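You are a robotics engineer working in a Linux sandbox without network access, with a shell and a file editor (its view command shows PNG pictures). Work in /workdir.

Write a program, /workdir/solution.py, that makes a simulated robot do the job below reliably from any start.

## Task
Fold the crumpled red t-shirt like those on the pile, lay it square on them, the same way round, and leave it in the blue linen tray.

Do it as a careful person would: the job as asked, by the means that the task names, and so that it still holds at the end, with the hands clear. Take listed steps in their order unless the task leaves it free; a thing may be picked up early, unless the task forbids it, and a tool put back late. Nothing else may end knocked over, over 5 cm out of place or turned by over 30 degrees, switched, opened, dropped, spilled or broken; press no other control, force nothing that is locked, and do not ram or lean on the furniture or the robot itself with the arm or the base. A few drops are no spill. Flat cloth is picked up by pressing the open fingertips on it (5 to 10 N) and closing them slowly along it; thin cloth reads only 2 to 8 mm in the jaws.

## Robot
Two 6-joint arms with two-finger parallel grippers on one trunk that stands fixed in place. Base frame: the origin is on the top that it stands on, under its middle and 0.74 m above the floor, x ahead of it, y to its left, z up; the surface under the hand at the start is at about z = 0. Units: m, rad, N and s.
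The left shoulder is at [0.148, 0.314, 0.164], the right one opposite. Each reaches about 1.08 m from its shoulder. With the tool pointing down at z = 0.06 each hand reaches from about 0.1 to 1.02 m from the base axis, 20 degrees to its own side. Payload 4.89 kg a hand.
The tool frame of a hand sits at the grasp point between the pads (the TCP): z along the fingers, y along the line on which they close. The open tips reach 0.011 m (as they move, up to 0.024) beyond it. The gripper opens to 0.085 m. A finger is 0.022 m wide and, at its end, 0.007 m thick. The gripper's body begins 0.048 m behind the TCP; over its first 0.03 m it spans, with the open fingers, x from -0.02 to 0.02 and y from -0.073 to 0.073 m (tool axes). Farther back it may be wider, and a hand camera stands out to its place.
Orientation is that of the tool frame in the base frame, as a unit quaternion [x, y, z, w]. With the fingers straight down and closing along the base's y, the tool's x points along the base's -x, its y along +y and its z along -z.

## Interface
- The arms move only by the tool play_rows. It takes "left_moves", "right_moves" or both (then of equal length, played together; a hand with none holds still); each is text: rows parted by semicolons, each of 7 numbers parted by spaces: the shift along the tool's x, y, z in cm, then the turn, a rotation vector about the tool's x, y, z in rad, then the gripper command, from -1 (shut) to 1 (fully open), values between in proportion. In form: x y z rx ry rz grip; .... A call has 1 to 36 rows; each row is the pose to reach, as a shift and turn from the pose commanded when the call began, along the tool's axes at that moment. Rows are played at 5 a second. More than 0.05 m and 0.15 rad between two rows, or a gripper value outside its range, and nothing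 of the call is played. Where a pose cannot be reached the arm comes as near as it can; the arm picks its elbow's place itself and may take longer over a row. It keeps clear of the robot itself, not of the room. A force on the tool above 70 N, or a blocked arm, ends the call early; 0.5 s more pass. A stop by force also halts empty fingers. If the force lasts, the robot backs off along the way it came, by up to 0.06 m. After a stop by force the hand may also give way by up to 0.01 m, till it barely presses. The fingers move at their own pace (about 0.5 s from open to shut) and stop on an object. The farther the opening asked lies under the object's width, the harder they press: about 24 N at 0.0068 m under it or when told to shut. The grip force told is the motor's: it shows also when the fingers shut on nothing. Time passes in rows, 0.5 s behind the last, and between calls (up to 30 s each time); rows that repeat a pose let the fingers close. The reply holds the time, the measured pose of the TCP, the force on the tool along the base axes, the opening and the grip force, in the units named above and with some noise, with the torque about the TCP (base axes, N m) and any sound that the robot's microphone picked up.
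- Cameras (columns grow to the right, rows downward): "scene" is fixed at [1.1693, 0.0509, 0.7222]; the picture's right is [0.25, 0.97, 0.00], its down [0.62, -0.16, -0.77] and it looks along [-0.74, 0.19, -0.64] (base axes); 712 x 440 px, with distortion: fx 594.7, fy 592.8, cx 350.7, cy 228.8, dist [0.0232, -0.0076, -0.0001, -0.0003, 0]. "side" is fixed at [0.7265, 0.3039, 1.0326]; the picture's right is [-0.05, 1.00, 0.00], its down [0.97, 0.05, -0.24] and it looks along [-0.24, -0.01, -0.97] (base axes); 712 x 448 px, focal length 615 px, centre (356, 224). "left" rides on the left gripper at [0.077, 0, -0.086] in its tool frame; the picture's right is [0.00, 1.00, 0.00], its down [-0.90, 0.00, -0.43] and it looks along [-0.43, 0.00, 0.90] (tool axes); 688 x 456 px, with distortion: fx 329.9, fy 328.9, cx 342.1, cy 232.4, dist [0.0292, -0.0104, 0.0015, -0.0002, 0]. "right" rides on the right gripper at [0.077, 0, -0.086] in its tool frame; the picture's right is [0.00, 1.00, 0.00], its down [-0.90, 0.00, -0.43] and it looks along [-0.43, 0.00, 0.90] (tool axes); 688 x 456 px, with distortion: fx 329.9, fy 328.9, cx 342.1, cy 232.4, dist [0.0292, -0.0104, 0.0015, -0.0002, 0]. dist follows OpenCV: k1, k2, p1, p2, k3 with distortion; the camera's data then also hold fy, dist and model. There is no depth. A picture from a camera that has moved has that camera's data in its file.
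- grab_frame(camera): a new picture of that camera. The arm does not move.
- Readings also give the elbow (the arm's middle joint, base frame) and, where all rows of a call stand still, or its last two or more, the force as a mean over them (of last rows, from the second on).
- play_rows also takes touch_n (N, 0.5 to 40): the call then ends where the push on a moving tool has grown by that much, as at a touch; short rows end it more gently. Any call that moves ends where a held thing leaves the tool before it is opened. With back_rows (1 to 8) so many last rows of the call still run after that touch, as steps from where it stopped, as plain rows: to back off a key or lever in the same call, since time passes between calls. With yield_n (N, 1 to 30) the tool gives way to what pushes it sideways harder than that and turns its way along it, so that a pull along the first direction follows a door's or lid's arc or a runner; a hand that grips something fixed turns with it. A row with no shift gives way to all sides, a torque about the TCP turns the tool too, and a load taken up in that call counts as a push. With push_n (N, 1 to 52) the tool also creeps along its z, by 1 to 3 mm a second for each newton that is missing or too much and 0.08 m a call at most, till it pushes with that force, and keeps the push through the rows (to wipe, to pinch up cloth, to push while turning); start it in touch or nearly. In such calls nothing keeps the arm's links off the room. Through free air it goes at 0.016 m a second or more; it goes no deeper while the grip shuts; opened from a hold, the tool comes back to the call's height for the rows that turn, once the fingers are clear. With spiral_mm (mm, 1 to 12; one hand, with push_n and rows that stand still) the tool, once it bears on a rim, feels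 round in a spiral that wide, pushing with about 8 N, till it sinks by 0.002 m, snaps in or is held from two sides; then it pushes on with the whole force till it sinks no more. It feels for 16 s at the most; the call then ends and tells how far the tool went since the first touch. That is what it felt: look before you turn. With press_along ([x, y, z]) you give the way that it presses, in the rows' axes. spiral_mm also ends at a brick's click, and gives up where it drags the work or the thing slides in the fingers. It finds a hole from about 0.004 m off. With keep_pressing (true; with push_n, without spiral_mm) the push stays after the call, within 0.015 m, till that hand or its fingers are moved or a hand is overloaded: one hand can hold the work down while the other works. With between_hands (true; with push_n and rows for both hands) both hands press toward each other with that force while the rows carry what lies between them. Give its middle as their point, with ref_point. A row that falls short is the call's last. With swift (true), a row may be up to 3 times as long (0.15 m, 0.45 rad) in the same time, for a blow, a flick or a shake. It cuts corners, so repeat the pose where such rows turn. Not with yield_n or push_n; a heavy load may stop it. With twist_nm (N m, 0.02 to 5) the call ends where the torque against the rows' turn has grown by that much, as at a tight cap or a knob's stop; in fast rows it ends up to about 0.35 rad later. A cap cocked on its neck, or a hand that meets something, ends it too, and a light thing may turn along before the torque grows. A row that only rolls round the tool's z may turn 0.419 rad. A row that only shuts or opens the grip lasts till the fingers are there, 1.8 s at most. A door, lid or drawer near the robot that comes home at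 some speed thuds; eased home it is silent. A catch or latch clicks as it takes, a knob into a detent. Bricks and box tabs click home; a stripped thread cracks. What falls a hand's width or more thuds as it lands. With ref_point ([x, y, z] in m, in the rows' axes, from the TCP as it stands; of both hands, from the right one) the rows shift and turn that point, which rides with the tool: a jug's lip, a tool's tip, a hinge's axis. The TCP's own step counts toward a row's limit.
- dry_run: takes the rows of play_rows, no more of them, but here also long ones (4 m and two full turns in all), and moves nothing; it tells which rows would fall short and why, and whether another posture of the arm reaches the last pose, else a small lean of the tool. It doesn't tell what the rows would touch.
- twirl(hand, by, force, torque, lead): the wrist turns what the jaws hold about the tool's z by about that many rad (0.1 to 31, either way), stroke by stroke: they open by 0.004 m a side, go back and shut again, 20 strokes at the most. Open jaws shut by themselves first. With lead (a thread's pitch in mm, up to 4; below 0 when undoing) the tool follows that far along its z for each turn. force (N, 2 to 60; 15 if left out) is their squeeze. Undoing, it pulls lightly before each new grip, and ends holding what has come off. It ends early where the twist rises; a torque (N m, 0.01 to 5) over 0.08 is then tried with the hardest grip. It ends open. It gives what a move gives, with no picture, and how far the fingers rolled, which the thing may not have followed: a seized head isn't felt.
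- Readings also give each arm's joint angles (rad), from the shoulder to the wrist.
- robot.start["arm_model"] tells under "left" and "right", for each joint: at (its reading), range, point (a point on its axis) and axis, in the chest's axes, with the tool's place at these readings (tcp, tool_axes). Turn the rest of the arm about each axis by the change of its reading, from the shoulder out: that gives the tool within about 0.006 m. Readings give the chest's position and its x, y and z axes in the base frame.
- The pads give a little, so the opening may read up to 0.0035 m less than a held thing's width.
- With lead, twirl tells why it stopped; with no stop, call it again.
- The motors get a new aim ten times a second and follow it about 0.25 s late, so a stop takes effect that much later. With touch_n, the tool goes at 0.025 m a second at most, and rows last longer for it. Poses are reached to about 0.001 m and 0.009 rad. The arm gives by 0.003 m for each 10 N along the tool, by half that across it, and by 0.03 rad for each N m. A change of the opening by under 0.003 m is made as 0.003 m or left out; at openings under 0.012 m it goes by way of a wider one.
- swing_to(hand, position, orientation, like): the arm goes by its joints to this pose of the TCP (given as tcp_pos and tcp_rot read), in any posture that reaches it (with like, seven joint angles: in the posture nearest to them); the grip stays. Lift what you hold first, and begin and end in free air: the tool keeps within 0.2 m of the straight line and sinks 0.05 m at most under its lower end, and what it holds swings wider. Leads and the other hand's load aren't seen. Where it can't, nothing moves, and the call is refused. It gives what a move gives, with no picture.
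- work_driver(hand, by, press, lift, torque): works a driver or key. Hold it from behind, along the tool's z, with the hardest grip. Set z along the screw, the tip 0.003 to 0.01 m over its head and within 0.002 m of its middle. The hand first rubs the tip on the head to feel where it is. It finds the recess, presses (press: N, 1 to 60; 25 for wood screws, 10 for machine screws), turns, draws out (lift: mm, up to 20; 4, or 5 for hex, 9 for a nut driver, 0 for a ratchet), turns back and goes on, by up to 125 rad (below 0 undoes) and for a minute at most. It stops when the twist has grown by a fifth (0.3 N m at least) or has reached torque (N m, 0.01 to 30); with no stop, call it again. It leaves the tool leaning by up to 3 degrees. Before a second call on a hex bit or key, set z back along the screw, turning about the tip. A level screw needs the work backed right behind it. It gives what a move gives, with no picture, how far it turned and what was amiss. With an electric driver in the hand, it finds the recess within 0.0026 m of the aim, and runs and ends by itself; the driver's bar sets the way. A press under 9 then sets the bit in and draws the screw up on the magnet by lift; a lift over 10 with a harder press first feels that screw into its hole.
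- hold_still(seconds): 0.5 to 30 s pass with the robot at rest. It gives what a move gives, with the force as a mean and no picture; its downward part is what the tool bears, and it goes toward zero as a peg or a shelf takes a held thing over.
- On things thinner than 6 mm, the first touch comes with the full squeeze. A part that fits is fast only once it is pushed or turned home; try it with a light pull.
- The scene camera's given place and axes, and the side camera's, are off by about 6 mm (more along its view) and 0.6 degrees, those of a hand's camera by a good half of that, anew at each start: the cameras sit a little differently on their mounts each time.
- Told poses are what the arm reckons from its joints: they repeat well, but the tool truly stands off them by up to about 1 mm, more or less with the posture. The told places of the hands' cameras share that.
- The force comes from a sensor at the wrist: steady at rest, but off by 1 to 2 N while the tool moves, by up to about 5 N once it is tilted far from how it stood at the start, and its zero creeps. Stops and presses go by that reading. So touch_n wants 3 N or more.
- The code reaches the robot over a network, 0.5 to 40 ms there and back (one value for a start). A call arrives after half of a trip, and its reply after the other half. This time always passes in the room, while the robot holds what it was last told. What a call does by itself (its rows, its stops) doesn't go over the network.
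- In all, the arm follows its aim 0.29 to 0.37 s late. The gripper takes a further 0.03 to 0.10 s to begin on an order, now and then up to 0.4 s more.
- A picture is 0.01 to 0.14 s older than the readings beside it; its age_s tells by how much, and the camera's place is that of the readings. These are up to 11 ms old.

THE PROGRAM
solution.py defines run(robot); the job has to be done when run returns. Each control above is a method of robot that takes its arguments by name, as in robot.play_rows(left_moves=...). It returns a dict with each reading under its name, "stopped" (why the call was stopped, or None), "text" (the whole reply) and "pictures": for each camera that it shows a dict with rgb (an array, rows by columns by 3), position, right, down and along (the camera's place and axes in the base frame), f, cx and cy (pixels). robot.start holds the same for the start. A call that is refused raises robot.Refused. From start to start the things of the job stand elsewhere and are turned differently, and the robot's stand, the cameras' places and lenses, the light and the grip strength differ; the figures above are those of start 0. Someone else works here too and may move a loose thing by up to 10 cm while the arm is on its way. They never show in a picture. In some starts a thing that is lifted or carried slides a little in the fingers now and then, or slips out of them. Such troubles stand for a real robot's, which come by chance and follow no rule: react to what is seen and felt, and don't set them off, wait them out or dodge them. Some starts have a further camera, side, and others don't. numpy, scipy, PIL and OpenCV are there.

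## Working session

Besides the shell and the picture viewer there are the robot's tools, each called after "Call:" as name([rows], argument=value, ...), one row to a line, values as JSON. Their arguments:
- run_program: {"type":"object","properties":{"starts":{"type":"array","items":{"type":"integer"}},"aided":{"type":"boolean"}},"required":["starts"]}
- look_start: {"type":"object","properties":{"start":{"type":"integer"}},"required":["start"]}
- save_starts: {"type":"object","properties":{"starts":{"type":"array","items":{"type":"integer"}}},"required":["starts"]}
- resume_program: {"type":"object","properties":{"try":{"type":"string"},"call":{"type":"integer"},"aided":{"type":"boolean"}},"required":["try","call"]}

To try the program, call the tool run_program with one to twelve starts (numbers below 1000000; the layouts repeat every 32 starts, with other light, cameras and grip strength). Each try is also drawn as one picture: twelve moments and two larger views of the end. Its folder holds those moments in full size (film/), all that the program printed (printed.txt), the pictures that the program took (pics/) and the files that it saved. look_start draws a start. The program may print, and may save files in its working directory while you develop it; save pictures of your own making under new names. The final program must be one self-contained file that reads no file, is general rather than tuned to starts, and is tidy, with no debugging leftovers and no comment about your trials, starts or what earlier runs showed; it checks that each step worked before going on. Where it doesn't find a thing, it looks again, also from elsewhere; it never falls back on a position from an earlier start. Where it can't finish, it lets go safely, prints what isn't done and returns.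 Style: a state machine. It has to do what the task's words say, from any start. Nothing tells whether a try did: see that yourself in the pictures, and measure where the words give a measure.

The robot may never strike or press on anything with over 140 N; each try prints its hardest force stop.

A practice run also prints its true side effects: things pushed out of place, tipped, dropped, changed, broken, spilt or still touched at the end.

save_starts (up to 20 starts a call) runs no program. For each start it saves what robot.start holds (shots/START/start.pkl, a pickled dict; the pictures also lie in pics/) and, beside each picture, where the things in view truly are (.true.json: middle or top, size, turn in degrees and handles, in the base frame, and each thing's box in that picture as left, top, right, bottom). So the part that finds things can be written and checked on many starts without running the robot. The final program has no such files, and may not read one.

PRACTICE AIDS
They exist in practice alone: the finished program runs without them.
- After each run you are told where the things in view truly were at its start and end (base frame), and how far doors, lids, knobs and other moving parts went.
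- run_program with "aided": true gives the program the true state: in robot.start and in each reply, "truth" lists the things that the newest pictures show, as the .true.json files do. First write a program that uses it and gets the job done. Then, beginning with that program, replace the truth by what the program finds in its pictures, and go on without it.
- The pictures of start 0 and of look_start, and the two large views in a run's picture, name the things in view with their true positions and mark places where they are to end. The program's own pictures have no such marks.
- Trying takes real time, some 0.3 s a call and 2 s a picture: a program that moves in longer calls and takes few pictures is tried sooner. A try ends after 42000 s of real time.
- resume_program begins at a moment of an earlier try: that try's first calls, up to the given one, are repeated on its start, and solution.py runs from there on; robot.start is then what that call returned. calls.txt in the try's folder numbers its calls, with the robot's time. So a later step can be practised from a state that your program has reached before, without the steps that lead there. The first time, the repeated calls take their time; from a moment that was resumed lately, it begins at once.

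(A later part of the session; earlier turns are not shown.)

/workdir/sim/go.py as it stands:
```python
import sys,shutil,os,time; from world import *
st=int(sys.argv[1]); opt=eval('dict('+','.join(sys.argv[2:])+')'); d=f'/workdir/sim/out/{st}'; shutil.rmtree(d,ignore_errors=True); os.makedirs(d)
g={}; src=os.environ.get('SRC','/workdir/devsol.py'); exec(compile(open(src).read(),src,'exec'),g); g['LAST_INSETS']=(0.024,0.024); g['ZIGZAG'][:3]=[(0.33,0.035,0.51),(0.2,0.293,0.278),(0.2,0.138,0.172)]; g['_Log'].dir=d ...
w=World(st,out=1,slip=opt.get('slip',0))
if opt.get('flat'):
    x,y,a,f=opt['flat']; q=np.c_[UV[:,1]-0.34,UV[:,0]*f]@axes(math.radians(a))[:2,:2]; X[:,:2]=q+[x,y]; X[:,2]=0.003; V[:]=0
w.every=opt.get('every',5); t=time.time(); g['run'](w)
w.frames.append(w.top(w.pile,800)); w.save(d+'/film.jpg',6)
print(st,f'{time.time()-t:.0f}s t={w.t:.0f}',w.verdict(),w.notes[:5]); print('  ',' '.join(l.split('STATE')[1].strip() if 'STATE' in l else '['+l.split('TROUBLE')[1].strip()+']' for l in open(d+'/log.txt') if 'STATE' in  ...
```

View /workdir/view/o.jpg

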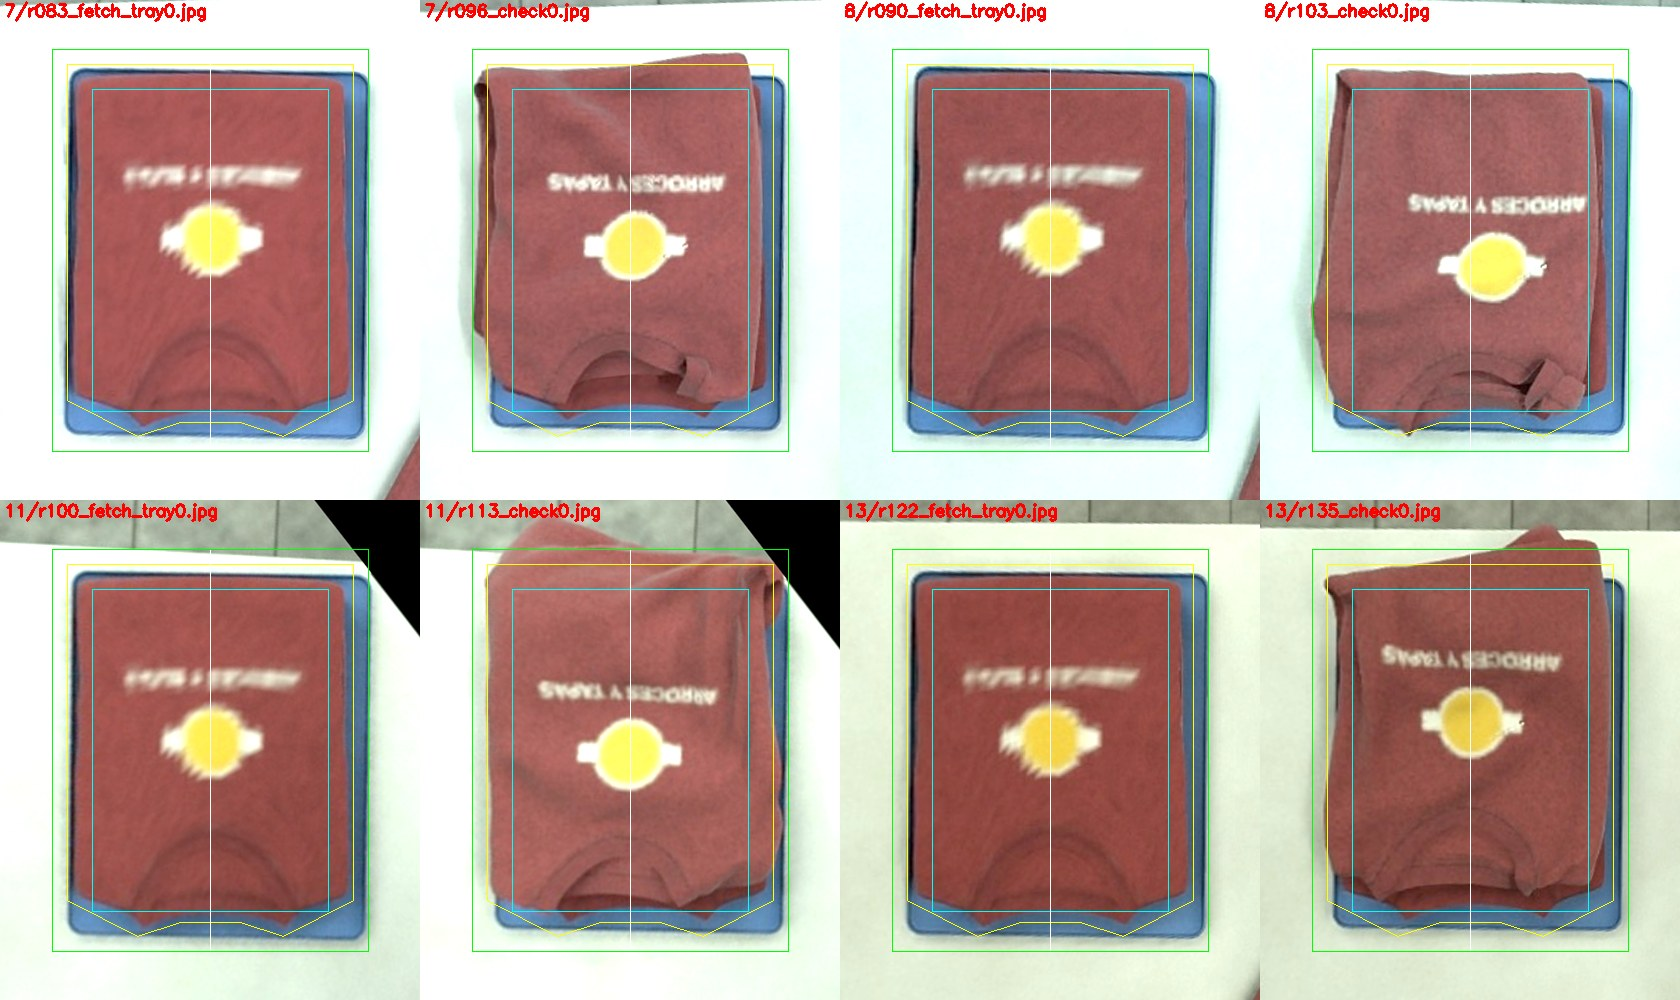

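```bash
cd /workdir; pgrep -af go.py; wc -l src/*.py; ls runs | tail -8; cat /tmp/reg_a.txt | tail -40; echo; cat /tmp/reg_b.txt | tail -40
```

```text
  461 src/a_arms.py
  399 src/b_eyes.py
  883 src/c_job.py
  123 src/dev.py
 1866 total
012_start0
012_start21
012_start3
012_start7
013_start11
013_start13
013_start7
013_start8
8 41s t=91 (np.False_, 'tray 0.000 edges(near far right left) [ 22.9  -3.   74.  -38.2] fill 0.28 neck [-0.176 -0.846  0.003] up False top 0.023') []
   survey assess spread draw_flat assess spread draw_flat assess spread draw_flat assess spread draw_flat assess fold_side spread draw_flat assess
10 46s t=99 (np.True_, 'tray 0.014 edges(near far right left) [-1.   1.5  0.3  1.1] fill 0.88 neck [-0.161 -0.002  0.033] up True top 0.079') [(58.8, 'HIT box2 left -0.000 at [0.6  0.46 0.02]')]
   survey assess spread draw_flat assess fold_side fold_hem measure fetch_tray drape check finish
11 61s t=103 (np.False_, 'tray 0.000 edges(near far right left) [ 41.6 -20.   82.1 -53.2] fill 0.11 neck [-0.516 -0.442  0.003] up False top 0.042') [(10.8, 'slip left 26 N'), (12.2, 'slip right 26 N')]
   survey assess spread [spread: the cloth slipped out of the left hand] recover put_down [put_down: the cloth slipped out of the right hand] recover assess pull_out trail take_far_end trail take_far_end trail take_far_end lay_open assess spread draw_flat
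12 41s t=109 (np.False_, 'tray 0.296 edges(near far right left) [-6.6  6.2  0.4 -0.5] fill 0.82 neck [ 0.007 -0.043  0.058] up True top 0.083') []
   survey assess spread draw_flat assess fold_side fold_hem spread draw_flat assess fold_side fold_hem measure fetch_tray drape check [check: print hidden] take_back
13 44s t=100 (np.False_, 'tray 0.000 edges(near far right left) [ 36.6 -22.   21.4 -23. ] fill 0.23 neck [-0.528 -0.311  0.417] up True top 0.687') []
   survey assess spread draw_flat assess spread draw_flat assess spread draw_flat assess spread draw_flat assess spread draw_flat assess spread
14 35s t=100 (np.False_, 'tray 0.291 edges(near far right left) [-3.7  0.2  0.8  0.9] fill 0.83 neck [-0.056 -0.039  0.073] up True top 0.078') []
   survey assess spread draw_flat assess spread draw_flat assess fold_side fold_hem measure fetch_tray drape check [check: print hidden] take_back
15 29s t=77 (np.False_, 'tray 0.291 edges(near far right left) [-4.6  6.1 -0.4 -0.3] fill 0.84 neck [-0.059 -0.012  0.06 ] up True top 0.076') []
   survey assess spread draw_flat assess fold_side fold_hem measure fetch_tray drape check [check: sticking out] take_back
16 34s t=78 (np.False_, 'tray 0.265 edges(near far right left) [-6.1  4.6  1.6  0.1] fill 0.81 neck [-0.039 -0.065  0.055] up True top 0.099') [(53.5, 'HIT box2 left -0.000 at [0.58 0.51 0.02]')]
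   survey assess spread draw_flat assess fold_side fold_hem measure fetch_tray drape check [check: sticking out] take_back
17 29s t=76 (np.False_, 'tray 0.324 edges(near far right left) [-4.8  2.8 -1.   0.7] fill 0.84 neck [-0.06  -0.045  0.065] up True top 0.088') []
   survey assess spread draw_flat assess fold_side fold_hem measure fetch_tray drape check [check: sticking out] take_back
18 38s t=90 (np.False_, 'tray 0.000 edges(near far right left) [ 14.3   6.4  70.1 -40.3] fill 0.28 neck [-0.093 -0.811  0.003] up True top 0.035') []
   survey assess spread draw_flat assess spread draw_flat assess spread draw_flat assess spread draw_flat assess spread draw_flat assess spread
19 42s t=105 (np.False_, 'tray 0.234 edges(near far right left) [-8.3  2.4  0.3  1.3] fill 0.84 neck [ 0.018 -0.06   0.066] up True top 0.101') [(39.9, 'HIT mast left -0.011'), (77.4, 'HIT box2 left -0.000 at [0.6  0.48 0.02]')]
   survey assess spread draw_flat assess spread draw_flat assess fold_side fold_hem measure fetch_tray drape check [check: print hidden] take_back
20 30s t=86 (np.False_, 'tray 0.013 edges(near far right left) [-4.5  0.8 -0.9  0.5] fill 0.87 neck [-0.069 -0.039  0.07 ] up True top 0.086') []
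   survey assess spread draw_flat assess fold_side fold_hem measure fetch_tray drape check finish
21 36s t=91 (np.False_, 'tray 0.235 edges(near far right left) [-5.5  7.1 -0.6  1.2] fill 0.81 neck [-0.024 -0.038  0.055] up True top 0.088') [(65.7, 'HIT box2 left -0.000 at [0.65 0.43 0.02]')]
   survey assess spread draw_flat assess spread draw_flat assess fold_side fold_hem measure fetch_tray drape check [check: print hidden] take_back
22 50s t=95 (np.False_, 'tray 0.000 edges(near far right left) [ 18.9 -23.4  65.  -59.4] fill 0.07 neck [-0.317 -0.665  0.069] up False top 0.322') [(86.4, 'unreach left [0.61 0.37 0.64] -0.022 q1=-0.18 q2=0.53 q3=0.04 s5=1.00 q6=1.39 r=0.55')]
   survey assess spread draw_flat assess spread draw_flat assess spread draw_flat assess fold_side fold_hem measure fetch_tray [fetch_tray: the arms cannot take the shirt to the pile] recover assess pull_out
24 39s t=87 (np.False_, 'tray 0.000 edges(near far right left) [  8.2   8.4  42.2 -38.1] fill 0.46 neck [ 0.022 -0.299  0.003] up True top 0.295') [(10.8, 'slip left 26 N'), (12.4, 'slip right 25 N')]
   survey assess spread [spread: the cloth slipped out of the left hand] recover put_down [put_down: the cloth slipped out of the right hand] recover assess pull_out trail take_far_end lay_open assess spread draw_flat assess spread pull_out trail
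25 32s t=74 (np.False_, 'tray 0.299 edges(near far right left) [-6.7  6.5  1.9 -0.9] fill 0.82 neck [-0.042 -0.064  0.068] up True top 0.079') []
   survey assess spread draw_flat assess fold_side fold_hem measure fetch_tray drape check [check: print hidden] take_back
26 33s t=73 (np.False_, 'tray 0.296 edges(near far right left) [-2.7  1.8  2.2 -0.3] fill 0.83 neck [-0.121 -0.085  0.045] up True top 0.081') []
   survey assess spread draw_flat assess fold_side fold_hem measure fetch_tray drape check [check: off the middle] take_back
27 39s t=102 (np.False_, 'tray 0.258 edges(near far right left) [-5.9  6.4 -0.2  2. ] fill 0.81 neck [-0.022 -0.017  0.055] up True top 0.087') [(74.8, 'HIT box2 left -0.000 at [0.62 0.48 0.02]')]
   survey assess spread draw_flat assess spread draw_flat assess fold_side fold_hem measure fetch_tray drape check [check: sticking out] take_back
30 30s t=73 (np.False_, 'tray 0.231 edges(near far right left) [-4.4 -0.6 -1.2  2.4] fill 0.84 neck [-0.039  0.01   0.067] up True top 0.080') [(48.4, 'HIT box2 left -0.000 at [0.61 0.54 0.02]')]
   survey assess spread draw_flat assess fold_side fold_hem measure fetch_tray drape check [check: off the middle] take_back
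31 41s t=107 (np.False_, 'tray 0.352 edges(near far right left) [-1.7 -0.2 -0.5  1.7] fill 0.87 neck [-0.155  0.001  0.045] up True top 0.082') []
   survey assess spread draw_flat assess fold_side spread draw_flat assess fold_side spread draw_flat assess fold_side fold_hem measure fetch_tray drape

34 143s t=264 (np.False_, 'tray 0.000 edges(near far right left) [ -9.7  -1.7  83.5 -78.9] fill 0.00 neck [ 0.147 -0.93   0.24 ] up True top 0.320') []
   survey pull_out trail take_far_end trail take_far_end trail take_far_end lay_open assess spread pull_out trail take_far_end lay_open assess spread pull_out trail take_far_end lay_open assess spread draw_flat assess spread pull_out trail take_far_end trail take_far_end trail take_far_end lay_open assess spread pull_out trail take_far_end trail
37 132s t=262 (np.False_, 'tray 0.000 edges(near far right left) [ 14.2 -14.2  76.7 -42.7] fill 0.19 neck [-0.058 -0.463  0.003] up True top 0.039') []
   survey pull_out trail take_far_end trail take_far_end trail take_far_end lay_open assess spread draw_flat assess spread pull_out trail take_far_end lay_open assess spread draw_flat assess spread draw_flat assess spread pull_out trail take_far_end lay_open assess spread draw_flat assess spread pull_out trail take_far_end lay_open assess
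38 135s t=277 (np.False_, 'tray 0.000 edges(near far right left) [ 36.2 -17.4  77.6 -47.5] fill 0.16 neck [-0.363 -0.408  0.002] up False top 0.043') [(160.0, 'HIT mast left -0.015')]
   survey pull_out trail take_far_end trail take_far_end lay_open assess spread draw_flat assess spread draw_flat assess spread draw_flat assess spread draw_flat assess spread draw_flat assess spread draw_flat assess spread draw_flat assess spread draw_flat assess spread draw_flat assess spread draw_flat assess spread draw_flat
42 129s t=255 (np.False_, 'tray 0.000 edges(near far right left) [ -3.8   9.3  32.1 -24.4] fill 0.17 neck [ 0.267 -0.44   0.343] up False top 0.676') []
   survey pull_out trail take_far_end lay_open assess spread draw_flat assess spread draw_flat assess spread draw_flat assess spread draw_flat assess spread draw_flat assess spread draw_flat assess spread draw_flat assess spread draw_flat assess spread draw_flat assess spread draw_flat assess spread draw_flat assess spread
43 170s t=285 (np.False_, 'tray 0.000 edges(near far right left) [  5.4 -30.7  63.5 -13.7] fill 0.33 neck [-0.173 -0.534  0.585] up True top 0.650') []
   survey pull_out trail take_far_end trail take_far_end lay_open assess spread draw_flat trail take_far_end trail take_far_end trail take_far_end lay_open assess spread draw_flat assess spread draw_flat trail take_far_end lay_open assess spread draw_flat assess spread draw_flat assess spread draw_flat assess spread draw_flat trail take_far_end
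46 180s t=289 (np.False_, 'tray 0.000 edges(near far right left) [ 13.8 -37.6  40.4 -53.5] fill 0.55 neck [-0.242 -0.473  0.421] up False top 0.712') []
   survey pull_out trail take_far_end trail take_far_end lay_open assess spread draw_flat assess spread pull_out trail take_far_end trail take_far_end trail take_far_end lay_open assess spread draw_flat assess pull_out trail take_far_end trail take_far_end trail take_far_end lay_open assess pull_out trail take_far_end lay_open assess spread draw_flat
47 129s t=252 (np.False_, 'tray 0.000 edges(near far right left) [ 30.7   1.1  81.6 -61.4] fill 0.01 neck [ 0.003 -0.549  0.003] up False top 0.056') []
   survey pull_out trail take_far_end [take_far_end: the shirt is not in sight] recover put_down make_room assess pull_out trail take_far_end trail take_far_end trail take_far_end lay_open assess spread draw_flat assess spread pull_out trail take_far_end lay_open assess spread draw_flat assess spread draw_flat assess spread draw_flat assess spread draw_flat assess spread draw_flat
48 131s t=279 (np.False_, 'tray 0.000 edges(near far right left) [ 29.8  -7.8  79.9 -45.4] fill 0.16 neck [-0.349 -0.389  0.003] up False top 0.032') [(177.5, 'HIT mast left -0.014')]
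   survey pull_out trail take_far_end trail take_far_end lay_open assess spread draw_flat assess spread draw_flat assess spread draw_flat assess spread draw_flat assess fold_side fold_hem spread draw_flat assess spread draw_flat assess spread draw_flat assess spread draw_flat assess spread draw_flat assess spread draw_flat assess
49 171s t=171 (np.False_, 'tray 0.000 edges(near far right left) [-30.1   6.7   9.6 -25.6] fill 0.77 neck [ 0.159 -0.159  0.161] up False top 0.320') [(103.5, 'slip right 27 N'), (103.9, 'slip left 25 N')]
   survey pull_out trail take_far_end lay_open assess spread draw_flat assess spread draw_flat assess spread draw_flat assess fold_side spread [spread: the cloth slipped out of the left and the right hand] recover assess pull_out trail take_far_end [take_far_end: the shirt is not in sight] recover put_down make_room assess pull_out trail take_far_end [take_far_end: the shirt is not in sight] recover put_down make_room assess pull_out trail take_far_end [take_far_end: the shirt is not in sight]
50 70s t=89 (np.False_, 'tray 0.000 edges(near far right left) [-18.1   7.5  16.2 -26.1] fill 0.60 neck [ 0.093 -0.253  0.003] up False top 0.315') []
   survey pull_out trail take_far_end [take_far_end: the shirt is not in sight] recover put_down make_room assess pull_out trail take_far_end [take_far_end: the shirt is not in sight] recover put_down make_room assess pull_out trail take_far_end [take_far_end: the shirt is not in sight] recover put_down make_room assess pull_out trail take_far_end [take_far_end: the shirt is not in sight]
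51 53s t=128 (np.False_, 'tray 0.232 edges(near far right left) [-3.8 -0.4 -0.5  2.2] fill 0.85 neck [-0.071 -0.036  0.056] up True top 0.081') [(102.0, 'HIT box2 left -0.000 at [0.6  0.48 0.02]')]
   survey pull_out trail take_far_end trail take_far_end lay_open assess spread draw_flat assess fold_side fold_hem measure fetch_tray drape check [check: too far along] take_back
52 106s t=238 (np.False_, 'tray 0.000 edges(near far right left) [ 29.8 -11.7  64.7 -33.4] fill 0.40 neck [-0.248 -0.766  0.01 ] up False top 0.036') []
   survey pull_out trail take_far_end trail take_far_end lay_open assess spread draw_flat assess fold_side spread draw_flat assess spread draw_flat assess spread draw_flat assess spread draw_flat assess spread draw_flat assess spread draw_flat assess spread draw_flat assess spread draw_flat assess fold_side spread draw_flat assess
54 142s t=291 (np.False_, 'tray 0.000 edges(near far right left) [  6.7 -25.3  19.3 -34. ] fill 0.68 neck [-0.236 -0.245  0.114] up True top 0.664') []
   survey pull_out trail take_far_end trail take_far_end lay_open assess spread draw_flat assess spread draw_flat trail take_far_end trail take_far_end trail take_far_end lay_open assess spread pull_out trail take_far_end trail take_far_end trail take_far_end lay_open assess spread draw_flat assess spread draw_flat trail take_far_end trail take_far_end
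56 160s t=262 (np.False_, 'tray 0.000 edges(near far right left) [ -0.9 -27.9  57.5 -21.3] fill 0.45 neck [-0.147 -0.146  0.61 ] up True top 0.680') [(103.6, 'slip left 25 N'), (103.6, 'slip right 25 N')]
   survey pull_out trail take_far_end trail take_far_end trail take_far_end lay_open assess spread draw_flat assess spread draw_flat [draw_flat: the cloth slipped out of the left and the right hand] recover assess pull_out trail take_far_end [take_far_end: the shirt is not in sight] recover put_down make_room assess pull_out trail take_far_end trail take_far_end trail take_far_end lay_open assess pull_out trail take_far_end trail take_far_end trail take_far_end
57 135s t=285 (np.False_, 'tray 0.000 edges(near far right left) [ -3.6 -26.5  71.9 -36. ] fill 0.26 neck [-0.123 -0.752  0.578] up True top 0.658') []
   survey pull_out trail take_far_end trail take_far_end trail take_far_end lay_open assess spread draw_flat assess spread draw_flat assess spread draw_flat assess spread draw_flat assess spread pull_out trail take_far_end trail take_far_end trail take_far_end lay_open assess spread pull_out trail take_far_end trail take_far_end trail take_far_end
58 124s t=261 (np.False_, 'tray 0.000 edges(near far right left) [ 38.8  -5.   78.3 -42.2] fill 0.12 neck [-0.162 -0.716  0.002] up False top 0.048') []
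   survey pull_out trail take_far_end trail take_far_end trail take_far_end lay_open assess spread draw_flat assess spread draw_flat assess spread draw_flat assess spread draw_flat assess spread pull_out trail take_far_end lay_open assess spread draw_flat assess spread draw_flat assess spread draw_flat assess spread draw_flat assess
```

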